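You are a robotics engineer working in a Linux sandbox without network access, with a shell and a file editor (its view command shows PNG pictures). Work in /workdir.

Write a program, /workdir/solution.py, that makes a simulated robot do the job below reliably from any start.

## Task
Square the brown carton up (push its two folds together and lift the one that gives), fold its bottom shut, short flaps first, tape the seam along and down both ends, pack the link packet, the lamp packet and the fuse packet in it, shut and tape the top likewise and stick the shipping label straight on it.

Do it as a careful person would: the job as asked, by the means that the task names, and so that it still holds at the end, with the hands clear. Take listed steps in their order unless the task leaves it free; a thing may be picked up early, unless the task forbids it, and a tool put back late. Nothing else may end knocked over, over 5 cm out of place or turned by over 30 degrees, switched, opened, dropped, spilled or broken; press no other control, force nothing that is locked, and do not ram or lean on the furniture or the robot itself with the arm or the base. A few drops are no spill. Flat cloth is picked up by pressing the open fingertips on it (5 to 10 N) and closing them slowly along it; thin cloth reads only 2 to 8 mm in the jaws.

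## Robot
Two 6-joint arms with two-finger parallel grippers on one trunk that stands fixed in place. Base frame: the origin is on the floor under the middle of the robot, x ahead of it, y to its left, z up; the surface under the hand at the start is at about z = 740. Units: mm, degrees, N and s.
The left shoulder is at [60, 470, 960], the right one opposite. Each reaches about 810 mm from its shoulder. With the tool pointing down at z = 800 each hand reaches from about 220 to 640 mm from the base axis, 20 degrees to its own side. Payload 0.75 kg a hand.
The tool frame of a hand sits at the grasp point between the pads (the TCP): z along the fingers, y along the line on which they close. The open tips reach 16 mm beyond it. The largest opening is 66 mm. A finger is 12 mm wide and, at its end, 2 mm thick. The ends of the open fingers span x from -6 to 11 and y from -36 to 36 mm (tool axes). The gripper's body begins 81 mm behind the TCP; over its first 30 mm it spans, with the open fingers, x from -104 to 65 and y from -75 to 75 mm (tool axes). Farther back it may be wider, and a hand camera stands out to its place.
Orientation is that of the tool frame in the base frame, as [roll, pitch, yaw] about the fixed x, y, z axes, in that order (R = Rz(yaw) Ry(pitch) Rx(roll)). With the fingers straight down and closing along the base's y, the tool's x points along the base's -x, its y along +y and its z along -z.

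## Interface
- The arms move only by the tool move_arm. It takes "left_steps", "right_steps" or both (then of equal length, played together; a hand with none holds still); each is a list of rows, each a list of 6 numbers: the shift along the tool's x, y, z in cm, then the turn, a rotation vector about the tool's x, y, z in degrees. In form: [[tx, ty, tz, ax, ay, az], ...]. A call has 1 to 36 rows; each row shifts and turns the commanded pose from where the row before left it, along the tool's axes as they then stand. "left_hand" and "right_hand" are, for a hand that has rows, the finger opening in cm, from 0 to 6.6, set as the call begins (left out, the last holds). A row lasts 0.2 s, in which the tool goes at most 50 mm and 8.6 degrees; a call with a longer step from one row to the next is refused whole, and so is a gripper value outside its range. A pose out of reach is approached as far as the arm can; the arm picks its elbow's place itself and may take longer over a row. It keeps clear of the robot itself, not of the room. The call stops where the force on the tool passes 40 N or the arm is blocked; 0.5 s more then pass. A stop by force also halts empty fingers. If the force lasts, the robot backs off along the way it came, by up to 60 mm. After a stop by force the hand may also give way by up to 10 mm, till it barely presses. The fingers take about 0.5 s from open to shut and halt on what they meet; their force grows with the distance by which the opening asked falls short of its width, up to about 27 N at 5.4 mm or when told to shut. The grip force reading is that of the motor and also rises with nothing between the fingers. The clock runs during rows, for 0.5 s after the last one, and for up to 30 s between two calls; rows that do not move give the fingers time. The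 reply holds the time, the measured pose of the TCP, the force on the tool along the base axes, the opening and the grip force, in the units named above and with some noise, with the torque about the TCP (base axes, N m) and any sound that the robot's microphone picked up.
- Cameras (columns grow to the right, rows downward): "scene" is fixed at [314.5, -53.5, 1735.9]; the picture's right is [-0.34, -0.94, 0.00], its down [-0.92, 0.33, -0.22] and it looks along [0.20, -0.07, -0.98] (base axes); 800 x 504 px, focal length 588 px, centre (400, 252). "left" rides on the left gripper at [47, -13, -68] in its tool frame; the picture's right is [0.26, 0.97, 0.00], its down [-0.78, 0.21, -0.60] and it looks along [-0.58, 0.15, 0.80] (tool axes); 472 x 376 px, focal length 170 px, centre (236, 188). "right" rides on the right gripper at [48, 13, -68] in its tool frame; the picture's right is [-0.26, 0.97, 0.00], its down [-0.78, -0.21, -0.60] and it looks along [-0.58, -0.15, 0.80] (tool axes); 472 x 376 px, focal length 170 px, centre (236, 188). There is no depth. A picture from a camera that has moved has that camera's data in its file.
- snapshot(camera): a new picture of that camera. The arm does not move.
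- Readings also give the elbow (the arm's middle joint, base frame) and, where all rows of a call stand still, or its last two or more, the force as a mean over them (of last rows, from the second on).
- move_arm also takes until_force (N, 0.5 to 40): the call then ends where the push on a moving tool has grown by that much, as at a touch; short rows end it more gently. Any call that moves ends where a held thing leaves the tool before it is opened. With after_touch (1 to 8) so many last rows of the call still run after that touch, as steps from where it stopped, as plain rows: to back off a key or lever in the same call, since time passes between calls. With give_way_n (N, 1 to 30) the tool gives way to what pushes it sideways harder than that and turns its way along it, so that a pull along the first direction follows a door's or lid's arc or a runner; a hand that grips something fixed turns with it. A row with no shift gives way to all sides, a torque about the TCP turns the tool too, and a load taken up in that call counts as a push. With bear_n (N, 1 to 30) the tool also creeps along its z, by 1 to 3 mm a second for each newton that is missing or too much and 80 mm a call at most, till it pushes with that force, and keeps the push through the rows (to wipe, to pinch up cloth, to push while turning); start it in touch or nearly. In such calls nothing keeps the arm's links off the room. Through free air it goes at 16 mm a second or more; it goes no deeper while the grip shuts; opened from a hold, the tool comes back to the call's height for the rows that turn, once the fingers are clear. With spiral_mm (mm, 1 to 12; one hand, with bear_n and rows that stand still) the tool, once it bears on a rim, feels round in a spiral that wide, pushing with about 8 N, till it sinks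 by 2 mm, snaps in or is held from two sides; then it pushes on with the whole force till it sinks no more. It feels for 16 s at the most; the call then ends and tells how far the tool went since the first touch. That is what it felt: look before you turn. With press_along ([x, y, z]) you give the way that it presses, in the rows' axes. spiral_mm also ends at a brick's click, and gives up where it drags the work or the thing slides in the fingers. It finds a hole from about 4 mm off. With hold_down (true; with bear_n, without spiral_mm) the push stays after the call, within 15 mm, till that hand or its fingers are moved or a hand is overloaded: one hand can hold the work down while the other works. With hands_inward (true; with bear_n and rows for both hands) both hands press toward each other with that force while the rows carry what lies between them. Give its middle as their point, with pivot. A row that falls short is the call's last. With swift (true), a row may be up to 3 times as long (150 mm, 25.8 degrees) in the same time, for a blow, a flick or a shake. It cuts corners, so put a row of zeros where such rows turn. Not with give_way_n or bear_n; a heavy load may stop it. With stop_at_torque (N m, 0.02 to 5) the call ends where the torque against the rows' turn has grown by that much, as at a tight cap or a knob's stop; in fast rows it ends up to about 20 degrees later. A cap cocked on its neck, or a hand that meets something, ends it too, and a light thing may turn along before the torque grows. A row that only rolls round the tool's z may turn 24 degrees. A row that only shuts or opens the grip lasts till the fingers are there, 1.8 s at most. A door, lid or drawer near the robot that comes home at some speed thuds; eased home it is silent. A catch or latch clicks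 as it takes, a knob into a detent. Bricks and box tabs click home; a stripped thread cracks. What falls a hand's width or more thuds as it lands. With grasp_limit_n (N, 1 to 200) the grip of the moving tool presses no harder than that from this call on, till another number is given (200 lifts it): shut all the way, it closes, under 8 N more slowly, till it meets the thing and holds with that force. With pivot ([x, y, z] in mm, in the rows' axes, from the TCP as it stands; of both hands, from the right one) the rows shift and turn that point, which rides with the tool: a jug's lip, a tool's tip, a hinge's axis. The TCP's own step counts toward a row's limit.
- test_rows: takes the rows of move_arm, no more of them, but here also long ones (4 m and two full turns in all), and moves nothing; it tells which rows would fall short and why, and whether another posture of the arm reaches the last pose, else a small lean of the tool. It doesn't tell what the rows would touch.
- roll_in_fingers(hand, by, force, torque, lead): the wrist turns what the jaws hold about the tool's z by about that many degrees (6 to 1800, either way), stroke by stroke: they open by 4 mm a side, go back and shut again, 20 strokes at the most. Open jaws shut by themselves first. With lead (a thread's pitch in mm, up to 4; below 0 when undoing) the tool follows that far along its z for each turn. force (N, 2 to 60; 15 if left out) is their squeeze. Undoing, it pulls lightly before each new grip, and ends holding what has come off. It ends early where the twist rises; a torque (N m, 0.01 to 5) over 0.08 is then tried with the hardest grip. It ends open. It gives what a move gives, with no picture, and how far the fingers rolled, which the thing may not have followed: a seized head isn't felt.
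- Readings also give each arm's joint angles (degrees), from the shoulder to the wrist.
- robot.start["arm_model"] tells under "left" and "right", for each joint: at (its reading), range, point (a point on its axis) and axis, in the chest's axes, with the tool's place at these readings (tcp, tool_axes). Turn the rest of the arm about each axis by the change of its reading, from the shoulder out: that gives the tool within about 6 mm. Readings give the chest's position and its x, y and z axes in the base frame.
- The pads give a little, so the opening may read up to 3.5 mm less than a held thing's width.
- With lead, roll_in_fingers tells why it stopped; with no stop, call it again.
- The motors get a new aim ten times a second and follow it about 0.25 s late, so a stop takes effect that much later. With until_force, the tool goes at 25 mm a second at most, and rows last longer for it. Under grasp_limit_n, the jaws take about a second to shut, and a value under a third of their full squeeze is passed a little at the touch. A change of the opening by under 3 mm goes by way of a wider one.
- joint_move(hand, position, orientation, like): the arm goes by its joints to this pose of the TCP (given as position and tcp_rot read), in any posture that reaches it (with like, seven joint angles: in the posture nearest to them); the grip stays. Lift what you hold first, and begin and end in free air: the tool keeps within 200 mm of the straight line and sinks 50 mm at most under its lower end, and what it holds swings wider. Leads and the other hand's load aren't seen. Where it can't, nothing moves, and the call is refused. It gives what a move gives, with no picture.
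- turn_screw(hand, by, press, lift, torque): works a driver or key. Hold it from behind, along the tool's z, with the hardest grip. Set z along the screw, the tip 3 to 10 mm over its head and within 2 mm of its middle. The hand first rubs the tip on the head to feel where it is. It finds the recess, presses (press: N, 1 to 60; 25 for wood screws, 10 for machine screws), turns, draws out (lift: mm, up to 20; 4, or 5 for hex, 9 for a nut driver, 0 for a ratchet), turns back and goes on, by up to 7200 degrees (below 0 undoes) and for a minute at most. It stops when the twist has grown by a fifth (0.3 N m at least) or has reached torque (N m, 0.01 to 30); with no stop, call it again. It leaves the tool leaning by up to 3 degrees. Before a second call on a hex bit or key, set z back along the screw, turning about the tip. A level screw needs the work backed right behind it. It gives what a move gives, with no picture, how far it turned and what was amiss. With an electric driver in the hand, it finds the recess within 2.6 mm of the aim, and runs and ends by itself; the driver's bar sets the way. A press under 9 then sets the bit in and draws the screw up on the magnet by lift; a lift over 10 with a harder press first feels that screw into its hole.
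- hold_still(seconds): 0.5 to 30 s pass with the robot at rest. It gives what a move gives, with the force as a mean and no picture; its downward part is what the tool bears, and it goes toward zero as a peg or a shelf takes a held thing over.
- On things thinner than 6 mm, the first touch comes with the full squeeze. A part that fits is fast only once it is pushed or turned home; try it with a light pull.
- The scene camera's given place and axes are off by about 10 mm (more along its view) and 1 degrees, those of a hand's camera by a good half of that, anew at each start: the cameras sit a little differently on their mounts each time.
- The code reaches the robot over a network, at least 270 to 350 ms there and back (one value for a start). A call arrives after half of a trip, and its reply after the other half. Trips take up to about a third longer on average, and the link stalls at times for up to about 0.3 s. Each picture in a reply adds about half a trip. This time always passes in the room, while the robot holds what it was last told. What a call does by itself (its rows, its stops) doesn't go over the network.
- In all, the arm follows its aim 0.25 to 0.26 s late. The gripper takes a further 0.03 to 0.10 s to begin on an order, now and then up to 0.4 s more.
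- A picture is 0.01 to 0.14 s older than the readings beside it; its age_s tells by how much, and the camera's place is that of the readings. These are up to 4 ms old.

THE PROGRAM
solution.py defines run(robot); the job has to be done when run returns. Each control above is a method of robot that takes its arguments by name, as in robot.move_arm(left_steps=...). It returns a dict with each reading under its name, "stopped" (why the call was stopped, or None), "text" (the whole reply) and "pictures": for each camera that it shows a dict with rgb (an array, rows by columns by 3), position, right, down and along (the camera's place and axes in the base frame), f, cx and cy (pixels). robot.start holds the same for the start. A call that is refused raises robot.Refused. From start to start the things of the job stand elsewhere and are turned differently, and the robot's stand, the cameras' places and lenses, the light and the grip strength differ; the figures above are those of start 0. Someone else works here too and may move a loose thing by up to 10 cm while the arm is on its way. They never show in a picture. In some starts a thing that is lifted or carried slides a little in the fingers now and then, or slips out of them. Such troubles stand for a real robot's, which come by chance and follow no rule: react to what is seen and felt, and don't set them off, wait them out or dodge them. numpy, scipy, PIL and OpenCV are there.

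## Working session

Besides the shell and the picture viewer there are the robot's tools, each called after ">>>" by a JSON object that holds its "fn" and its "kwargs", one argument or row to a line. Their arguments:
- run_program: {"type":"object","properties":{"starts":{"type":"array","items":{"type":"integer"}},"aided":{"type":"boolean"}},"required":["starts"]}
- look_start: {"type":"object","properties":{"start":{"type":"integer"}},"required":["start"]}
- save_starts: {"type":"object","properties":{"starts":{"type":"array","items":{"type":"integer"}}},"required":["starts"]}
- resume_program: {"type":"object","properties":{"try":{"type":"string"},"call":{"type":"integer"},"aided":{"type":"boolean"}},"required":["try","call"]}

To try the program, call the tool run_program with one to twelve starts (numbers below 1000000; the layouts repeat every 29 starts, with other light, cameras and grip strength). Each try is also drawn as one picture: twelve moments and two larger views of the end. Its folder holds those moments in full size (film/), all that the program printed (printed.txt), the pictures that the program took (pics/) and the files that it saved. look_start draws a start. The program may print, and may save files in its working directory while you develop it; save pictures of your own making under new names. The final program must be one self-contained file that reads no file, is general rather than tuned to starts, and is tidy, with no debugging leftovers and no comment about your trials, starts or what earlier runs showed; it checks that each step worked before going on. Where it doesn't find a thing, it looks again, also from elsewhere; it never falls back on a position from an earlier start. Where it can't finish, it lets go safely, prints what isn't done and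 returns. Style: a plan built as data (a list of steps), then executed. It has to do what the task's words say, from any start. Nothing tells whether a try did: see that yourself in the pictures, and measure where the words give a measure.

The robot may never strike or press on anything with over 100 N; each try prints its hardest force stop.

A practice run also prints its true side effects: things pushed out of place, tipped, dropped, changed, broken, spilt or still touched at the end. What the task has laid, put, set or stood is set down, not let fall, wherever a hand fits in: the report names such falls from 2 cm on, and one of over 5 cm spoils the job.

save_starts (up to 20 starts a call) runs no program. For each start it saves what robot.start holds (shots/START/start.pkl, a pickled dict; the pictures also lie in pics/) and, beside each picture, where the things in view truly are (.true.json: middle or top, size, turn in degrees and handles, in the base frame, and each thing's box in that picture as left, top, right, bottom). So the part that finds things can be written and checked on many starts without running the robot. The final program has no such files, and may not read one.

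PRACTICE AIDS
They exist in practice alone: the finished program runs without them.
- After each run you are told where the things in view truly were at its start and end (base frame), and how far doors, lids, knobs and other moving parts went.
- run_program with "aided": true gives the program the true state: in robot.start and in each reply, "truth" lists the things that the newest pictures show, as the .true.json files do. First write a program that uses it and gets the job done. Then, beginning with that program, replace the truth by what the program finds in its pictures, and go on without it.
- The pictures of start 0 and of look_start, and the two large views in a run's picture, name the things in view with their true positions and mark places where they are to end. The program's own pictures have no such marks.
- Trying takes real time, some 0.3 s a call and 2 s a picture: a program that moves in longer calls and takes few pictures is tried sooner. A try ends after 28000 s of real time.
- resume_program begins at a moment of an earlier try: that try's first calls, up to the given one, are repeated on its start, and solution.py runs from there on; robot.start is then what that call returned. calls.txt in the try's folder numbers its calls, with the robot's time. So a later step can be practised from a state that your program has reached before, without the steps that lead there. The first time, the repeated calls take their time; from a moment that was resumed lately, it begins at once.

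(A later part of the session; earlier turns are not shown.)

View /workdir/runs/040_start35/m.png

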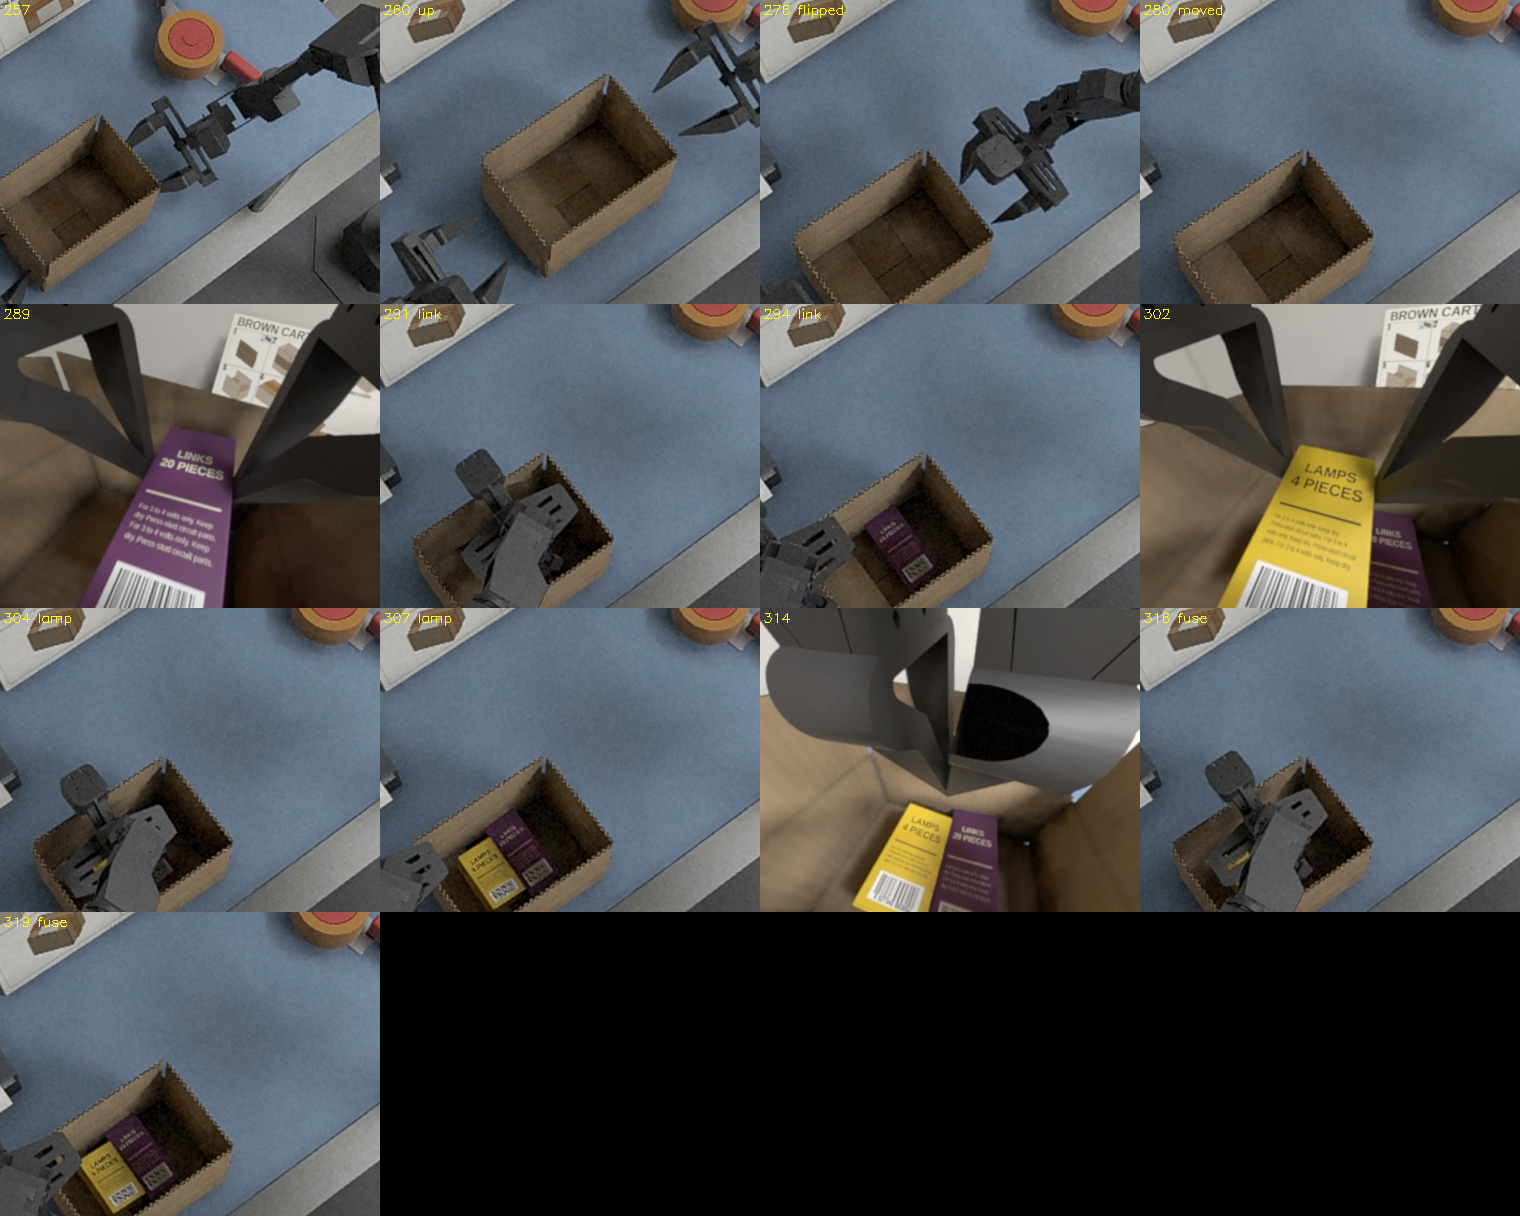

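```bash
cd /workdir; ls; wc -l src/*.py dev/*.py
```

```text
ck
dev
pics
runs
shots
solution.py
src
start0
tmp
  131 src/a_geometry.py
  305 src/b_arms.py
  171 src/c_vision.py
   59 src/d_things.py
   72 src/e_calibrate.py
   57 src/f_bench.py
   75 dev/base.py
   40 dev/dry.py
   53 dev/exp.py
   27 dev/flaps028.py
   17 dev/geo.py
  132 dev/lib.py
   33 dev/tape031.py
   23 dev/tape034.py
   27 dev/tape039.py
 1222 total
```

```bash
cd /workdir; cat src/a_geometry.py src/b_arms.py
```

```text
import itertools
import re

import cv2
import numpy as np
from scipy.optimize import least_squares
from scipy.spatial import ConvexHull
from scipy.spatial.transform import Rotation

HANDS = ("left", "right")
TABLE = 740.0
X, Y, Z = np.eye(3)


# ---------------------------------------------------------------- geometry

def unit(v):
    v = np.asarray(v, float)
    return v / np.maximum(np.linalg.norm(v, axis=-1, keepdims=True), 1e-12)


def spin(degrees):
    """Rotation matrix of a rotation vector given in degrees."""
    return cv2.Rodrigues(np.radians(np.asarray(degrees, float)))[0]


def spin_of(R):
    return Rotation.from_matrix(R[:3, :3]).as_rotvec(degrees=True)


def pose(p=(0, 0, 0), R=np.eye(3)):
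    T = np.eye(4)
    T[:3, :3], T[:3, 3] = R, p
    return T


def inv(T):
    return pose(-T[:3, :3].T @ T[:3, 3], T[:3, :3].T)


def at(T, points):
    return np.asarray(points, float) @ T[:3, :3].T + T[:3, 3]


def about(point, degrees):
    """The turn by a rotation vector about an axis through a point."""
    R = spin(degrees)
    return pose(np.asarray(point, float) - R @ point, R)


def on_table(x, y, yaw, z=0.0):
    return pose((x, y, TABLE + z), spin(Z * yaw))


def heading(v):
    return float(np.degrees(np.arctan2(v[1], v[0])))


def wrap(angle, period=360.0):
    return (angle + period / 2) % period - period / 2


def aim(z, x=None, y=None):
    """Axes with the given z, and with x or y as near to the hint as may be."""
    z = unit(z)
    if x is None:
        x = np.cross(y, z)
    x = unit(x - z * np.dot(x, z))
    return np.column_stack([x, np.cross(z, x), z])


def blend(A, B, s):
    turn = spin_of(A[:3, :3].T @ B[:3, :3])
    return pose(A[:3, 3] + s * (B[:3, 3] - A[:3, 3]), A[:3, :3] @ spin(s * turn))


def gap(A, B):
    """Distance and angle between two poses."""
    return np.linalg.norm(A[:3, 3] - B[:3, 3]), np.linalg.norm(spin_of(A[:3, :3].T @ B[:3, :3]))


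class Solid:
    """A convex body: its corners, face planes and edges."""

    def __init__(self, points):
        hull = ConvexHull(np.asarray(points, float))
        self.points = hull.points[hull.vertices]
        self.planes, face = np.unique(hull.equations.round(5) + 0.0, axis=0, return_inverse=True)
        face = face.ravel()
        edges, sides = [], []
        for i, (corners, neighbours) in enumerate(zip(hull.simplices, hull.neighbors)):
            for k, j in enumerate(neighbours):
                if i < j and face[i] != face[j]:
                    edges.append(hull.points[np.delete(corners, k)])
                    sides.append((face[i], face[j]))
        self.edges, self.sides = np.array(edges), np.array(sides)

    def depth(self, points):
        """About how far points lie outside the body; below zero inside."""
        return (points @ self.planes[:, :3].T + self.planes[:, 3]).max(-1)

    def hit(self, eye, rays):
        """How far along each ray the body is met; infinite where it is missed."""
        slope = rays @ self.planes[:, :3].T
        slope[abs(slope) < 1e-9] = 1e-9
        t = -(self.planes[:, :3] @ eye + self.planes[:, 3]) / slope
        enter = np.where(slope < 0, t, 0).max(-1)
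        leave = np.where(slope > 0, t, np.inf).min(-1)
        return np.where(enter < leave, enter, np.inf)

    def outline(self, eye):
        facing = self.planes[:, :3] @ eye + self.planes[:, 3] > 0
        return self.edges[facing[self.sides[:, 0]] != facing[self.sides[:, 1]]]


def block(xs, ys, zs):
    return Solid(list(itertools.product(xs, ys, zs)))


def disc(x, y, radius, zs, n=24):
    turns = np.arange(n) * 2 * np.pi / n
    return Solid([(x + radius * np.cos(a), y + radius * np.sin(a), z) for a in turns for z in zs])


def cast(parts, eye, rays):
    """Distance to the nearest of the (solid, pose) parts along each ray, and its index or -1."""
    reach = np.array([s.hit(at(inv(T), eye), rays @ T[:3, :3]) for s, T in parts])
    nearest = reach.min(0)
    return nearest, np.where(np.isfinite(nearest), reach.argmin(0), -1)


# ---------------------------------------------------------------- arms

class Trouble(Exception):
    """A step did not work."""


JOINTS = [0, 1, 3, 4, 5, 6]
FRICTION = np.array([0.08, 0.7, 0.35, 0.15, 0.15, 0.15])      # degrees that a moving joint trails
LINK_LOADS = ((1, 0.8, (12, 0, 207)), (2, 0.79, (0, 0, 106)), (3, 0.42, (0, 0, 51)),
              (4, 0.42, (0, 0, 47)), (5, 0.6, (-8, 0, -110)))
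SAG = np.array([0, 0.13, 0.15, 0.7, 0.2, 3.0])                 # degrees for each N m of own weight
GIVE = np.array([0.78, 0.13, 0.15, 0.7, 0.4, 3.0])             # degrees for each N m from outside
SAG_AT_REST = np.array([0, -0.3, -0.25, 0, 0, 0])
DOWN = aim(-Z, x=-X)
PARK = {"left": pose((330, 380, 1020), DOWN), "right": pose((330, -560, 1020), DOWN)}
UPRIGHT = np.array([0, 0, 0, 0, 60, 0])
HEEL, TOE = np.array([10.0, 0.0, 15.0]), np.array([0.0, 0.0, 15.0])   # the tips' two corners
TIP = np.array([5.0, 0.0, 16.0])                               # middle of the fingertips, tool axes


def finger(opening, side):
    """The wedge that a finger's end shows to the cameras."""
    corners = [(0.35, -0.9, 13.7), (9.9, -0.9, 13.7), (0.35, 0.6, 13.7), (9.9, 0.6, 13.7),
               (-11.4, 2.25, -20), (16.6, 2.25, -20), (-11.4, 10, -20), (16.6, 15.5, -20)]
    return Solid([(x, side * (opening / 2 + y), z) for x, y, z in corners])


def tips_at(point, R, spot=TIP):
    """The tool pose that puts the fingertips, or another spot of the tool, at a place."""
    return pose(np.asarray(point, float) - R @ spot, R)


class Arm:
    """One arm: its kinematics, what its readings are off by, and what it was last told."""

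    def __init__(self, name, start):
        model = start["arm_model"][name]
        points = np.array(model["point"])
        upper = points[3] - points[1]
        self.name = name
        self.sign = np.sign(model["axis"][0][2])
        self.shoulder = points[1] + np.round(start["chest position"])
        self.upper = np.linalg.norm(upper)
        self.fore = np.linalg.norm(points[5] - points[3])
        self.hand = np.linalg.norm(model["tcp"] - points[5])
        ahead = spin(Z * self.sign * model["at"][0]) @ X
        self.crook = np.degrees(np.arctan2(upper @ ahead, upper[2])) - model["at"][1]
        self.limits = np.array(model["range"])[JOINTS]
        self.axes = np.array([Z * self.sign, Y, Y, Z * self.sign, Y, Z * self.sign])
        self.links = np.array([self.shoulder, 0 * Z, spin(Y * self.crook) @ Z * self.upper,
                               Z * (self.fore - 100), Z * 100, Z * self.hand])
        self.base, self.offset = np.eye(4), np.zeros(6)
        self.lean, self.trim = np.zeros(6), np.zeros(6)
        self.push, self.spot, self.load = np.zeros(3), TIP, (0.0, TIP)
        self.read(start)
        self.goal, self.told = self.q.copy(), self.frames(self.q)[-1]
        picture = start["pictures"][name]
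        self.given_mount = inv(self.told) @ camera_pose(picture)
        self.mount = self.given_mount

    def read(self, reply):
        turn = Rotation.from_euler("xyz", reply[self.name + "_tcp_rot"], degrees=True)
        tool = pose(reply[self.name + "_position"], turn.as_matrix())
        coarse = np.array(reply[self.name + "_joint angles"])[JOINTS]
        self.q = self.refine(tool, coarse)
        self.opening = reply[self.name + "_gripper_width"]
        self.force = np.array(reply[self.name + "_ft_force"])

    def frames(self, q):
        T, frames = np.eye(4), []
        for link, axis, angle in zip(self.links, self.axes, q):
            T = T @ pose(link, spin(axis * angle))
            frames.append(T)
        return frames

    def jacobian(self, q):
        """Tool shift in mm and turn in degrees for one degree of each joint."""
        frames = self.frames(q)
        axes = np.array([F[:3, :3] @ a for F, a in zip(frames, self.axes)])
        levers = np.array([frames[-1][:3, 3] - F[:3, 3] for F in frames])
        return np.vstack([np.radians(np.cross(axes, levers)).T, axes.T])

    def refine(self, tool, q):
        """Joint readings near q that give this tool reading."""
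        for _ in range(3):
            now, J = self.frames(q)[-1], self.jacobian(q)
            miss = np.r_[tool[:3, 3] - now[:3, 3], spin_of(tool[:3, :3] @ now[:3, :3].T)]
            q = q + np.linalg.solve(J.T @ J + 0.3 * np.eye(6), J.T @ miss)
        return q

    def place(self, q):
        """Where the tool truly is at these joint readings."""
        return self.base @ self.frames(q + self.offset)[-1]

    @property
    def now(self):
        return self.place(self.q)

    @property
    def aimed(self):
        return self.place(self.goal)

    def postures(self, tool):
        """All joint readings, elbow up, that truly put the tool there."""
        T = inv(self.base) @ tool
        wrist = T[:3, 3] - self.hand * T[:3, 2] - self.shoulder
        bend = (wrist @ wrist - self.upper ** 2 - self.fore ** 2) / (2 * self.upper * self.fore)
        if abs(bend) > 1:
            return []
        bend = np.arccos(bend)
        lift = np.arctan2(np.hypot(*wrist[:2]), wrist[2]) - np.arctan2(
            self.fore * np.sin(bend), self.upper + self.fore * np.cos(bend))
        lift, bend, swing = np.degrees(lift), np.degrees(bend), heading(wrist)
        R = (spin(Z * swing) @ spin(Y * (lift + bend))).T @ T[:3, :3]
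        found = []
        for way in (1, -1):
            roll, pitch = heading(way * R[:, 2]), way * np.degrees(np.arccos(np.clip(R[2, 2], -1, 1)))
            twist = heading(((spin(Z * roll) @ spin(Y * pitch)).T @ R)[:, 0])
            q = np.array([swing * self.sign, lift - self.crook, bend + self.crook,
                          roll * self.sign, pitch, twist * self.sign]) - self.offset
            if (q > self.limits[:, 0] + 2).all() and (q < self.limits[:, 1] - 2).all() and q[2] > 20:
                found.append(q)
        return found

    def solve(self, tool, near):
        found = self.postures(tool)
        if not found:
            raise Trouble(f"the {self.name} hand cannot reach {tool[:3, 3].round()}")
        return min(found, key=lambda q: abs(q - near).sum())

    def onward(self, q, tool):
        """The next joint readings on a way."""
        then = self.solve(tool, q)
        if abs(then - q).max() > 60:
            raise Trouble(f"the {self.name} wrist would have to flip")
        return then

    def entry(self, way):
        """A posture at the first pose from which all the others can be reached in turn."""
        for first in sorted(self.postures(way[0]), key=lambda q: -q[4]):
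            try:
                q = first
                for start, end in zip(way, way[1:]):
                    rows = int(np.max(np.divide(gap(start, end), (30, 6)))) + 1
                    for row in range(rows):
                        q = self.onward(q, blend(start, end, (row + 1) / rows))
                return first
            except Trouble:
                continue
        raise Trouble(f"the {self.name} hand cannot follow a way from {way[0][:3, 3].round()}")

    def sag(self, q):
        frames, torque = self.frames(q), np.zeros(6)
        for link, mass, centre in LINK_LOADS:
            point = at(frames[link], centre)
            for j, F in enumerate(frames[:link + 1]):
                lever, axis = point - F[:3, 3], F[:3, :3] @ self.axes[j]
                torque[j] += 0.00981 * mass * (lever[0] * axis[1] - lever[1] * axis[0])
        return SAG * torque + SAG_AT_REST

    def give(self, q, force, spot):
        """How much further the joints must be sent for a spot of the tool to bear a force."""
        J, lever = self.jacobian(q), self.frames(q)[-1][:3, :3] @ spot
        return GIVE * (np.degrees(J[:3].T @ force) + J[3:].T @ np.cross(lever, force)) / 1000

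    def order(self, q):
        """The pose to command so that the soft joints arrive at q and push as they should."""
        bent = self.give(q, self.push, self.spot) + self.give(q, self.load[0] * Z, self.load[1])
        step = q + bent - self.goal - getattr(self, "bent", bent)
        self.lean = np.clip(np.where(abs(step) < 1e-3, 0.7, 1.0) * self.lean + step / 0.25, -1, 1)
        self.goal, self.bent = q, bent
        return self.frames(q - self.sag(q) + bent + FRICTION * self.lean + self.trim)[-1]

    def slacken(self):
        """After a stop, the command is where the arm stands."""
        self.goal, self.told = self.q.copy(), self.frames(self.q)[-1]
        self.lean, self.trim, self.push = np.zeros(6), np.zeros(6), np.zeros(3)


class Body:
    """Both arms, moved by true tool poses."""

    def __init__(self, robot):
        self.robot = robot
        self.arms = {name: Arm(name, robot.start) for name in HANDS}
        self.left, self.right = self.arms["left"], self.arms["right"]

    def take(self, reply):
        for arm in self.arms.values():
            arm.read(reply)
        return reply["stopped"]

    def wait(self, seconds=0.5):
        self.take(self.robot.hold_still(seconds=seconds))

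    def swing(self, name, q):
        """Go through free air by the joints."""
        arm = self.arms[name]
        arm.trim, arm.push = np.zeros(6), np.zeros(3)
        arm.told = arm.order(q)
        angles = Rotation.from_matrix(arm.told[:3, :3]).as_euler("xyz", degrees=True)
        stopped = self.take(self.robot.joint_move(
            hand=name, position=arm.told[:3, 3].tolist(), orientation=angles.tolist(),
            like=np.insert(q, 2, 0).tolist()))
        if stopped:
            raise Trouble(f"the {name} arm was stopped: {stopped}")

    def park(self, *names):
        for name in names or HANDS:
            q = self.arms[name].solve(PARK[name], UPRIGHT)
            if abs(q - self.arms[name].goal).max() > 1:
                self.swing(name, q)

    def jump(self, name, *way):
        """Swing to the first of the poses, in a posture in which the hand can go on through the others."""
        arm = self.arms[name]
        q = arm.entry(way)
        if abs(q - arm.goal)[3:5].max() > 100 or q[4] * arm.goal[4] < 0:
            rest = arm.solve(PARK[name], UPRIGHT)[:3]
            for wrist in (arm.goal[3:], q[3:]):
                if abs(np.r_[rest, wrist] - arm.goal).max() > 1:
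                    self.swing(name, np.r_[rest, wrist])
        self.swing(name, q)

    def move(self, left=None, right=None, push=None, speed=140.0, turn=28.0, rest=0, **options):
        """Move along straight lines through tool poses; both hands keep in step.

        push gives, for a hand, the force that it is to bear with: one, or one for each pose.
        """
        ways = {}
        for name, way in zip(HANDS, (left, right)):
            arm = self.arms[name]
            if way is not None or name in (push or {}):
                poses = np.reshape(arm.aimed if way is None else way, (-1, 4, 4))
                forces = np.broadcast_to((push or {}).get(name, arm.push), (len(poses), 3))
                ways[name] = [(arm.aimed, arm.push)] + list(zip(poses, forces))
        legs = max(map(len, ways.values()))
        ways = {name: way + way[-1:] * (legs - len(way)) for name, way in ways.items()}
        track = {name: [(self.arms[name].goal, None)] for name in ways}
        for i in range(1, legs):
            spans = [(*gap(way[i - 1][0], way[i][0]), np.linalg.norm(way[i][1] - way[i - 1][1]))
                     for way in ways.values()]
            rows = max(1, int(np.ceil(np.max(np.divide(spans, (speed, turn, 15))) / 0.2 - 1e-6)))
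            for name, way in ways.items():
                (start, first), (end, last) = way[i - 1:i + 1]
                for share in np.arange(1, rows + 1) / rows:
                    q = self.arms[name].onward(track[name][-1][0], blend(start, end, share))
                    track[name].append((q, first + share * (last - first)))
        self.play({name: goals[1:] + goals[-1:] * rest for name, goals in track.items()}, **options)

    def play(self, track, carrying=False, **options):
        """Send joint goals with their pushes, one for each row. Losing hold ends only a carrying move."""
        done, count = 0, len(next(iter(track.values())))
        for _ in range(count + 3):
            part, rows = range(done, min(count, done + 36)), {}
            for name, goals in track.items():
                arm, steps = self.arms[name], []
                for i in part:
                    q, arm.push = goals[i]
                    told = arm.order(q)
                    step, arm.told = inv(arm.told) @ told, told
                    steps.append(np.r_[step[:3, 3] / 10, spin_of(step)])
                rows[name + "_steps"] = np.array(steps)
            longest = max((np.linalg.norm(r.reshape(-1, 2, 3), axis=2) / (4.95, 8.5)).max() for r in rows.values())
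            extra = {"swift": True} if longest > 1 else {}
            stopped = self.take(self.robot.move_arm(**{k: r.tolist() for k, r in rows.items()}, **options, **extra))
            if not stopped:
                done = part.stop
                if done == count:
                    return
            elif "left the tool" in stopped and not carrying:
                row = re.search(r"row (\d+)", stopped)
                done = part[min(int(row[1]), len(part)) - 1 if row else -1]
                for name in track:
                    self.arms[name].told = self.arms[name].frames(self.arms[name].q)[-1]
            else:
                break
        for name in track:
            self.arms[name].slacken()
        raise Trouble(f"a move was stopped: {stopped}")

    def stay(self, names, rows=1, **options):
        self.play({name: [(self.arms[name].goal, self.arms[name].push)] * rows for name in names}, **options)

    def grip(self, rows=3, limit=None, **openings):
        """Set finger openings, in mm."""
        options = {name + "_hand": width / 10 for name, width in openings.items()}
        if limit:
            options["grasp_limit_n"] = limit
        self.stay(openings, rows, **options)

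    def settle(self, *names, within=1.5, tries=2):
        """Trim the commands of hands in free air till they stand where they were sent."""
        for _ in range(tries):
            late = [self.arms[n] for n in names
                    if np.max(np.divide(gap(self.arms[n].now, self.arms[n].aimed), (1, 0.5))) > within]
            if not late:
                return
            for arm in late:
                miss = arm.goal - arm.q
                arm.trim = arm.trim + 0.8 * miss
                arm.lean = np.where(abs(miss) > 0.1, np.sign(miss), arm.lean) / 0.7
            self.stay([arm.name for arm in late])
```

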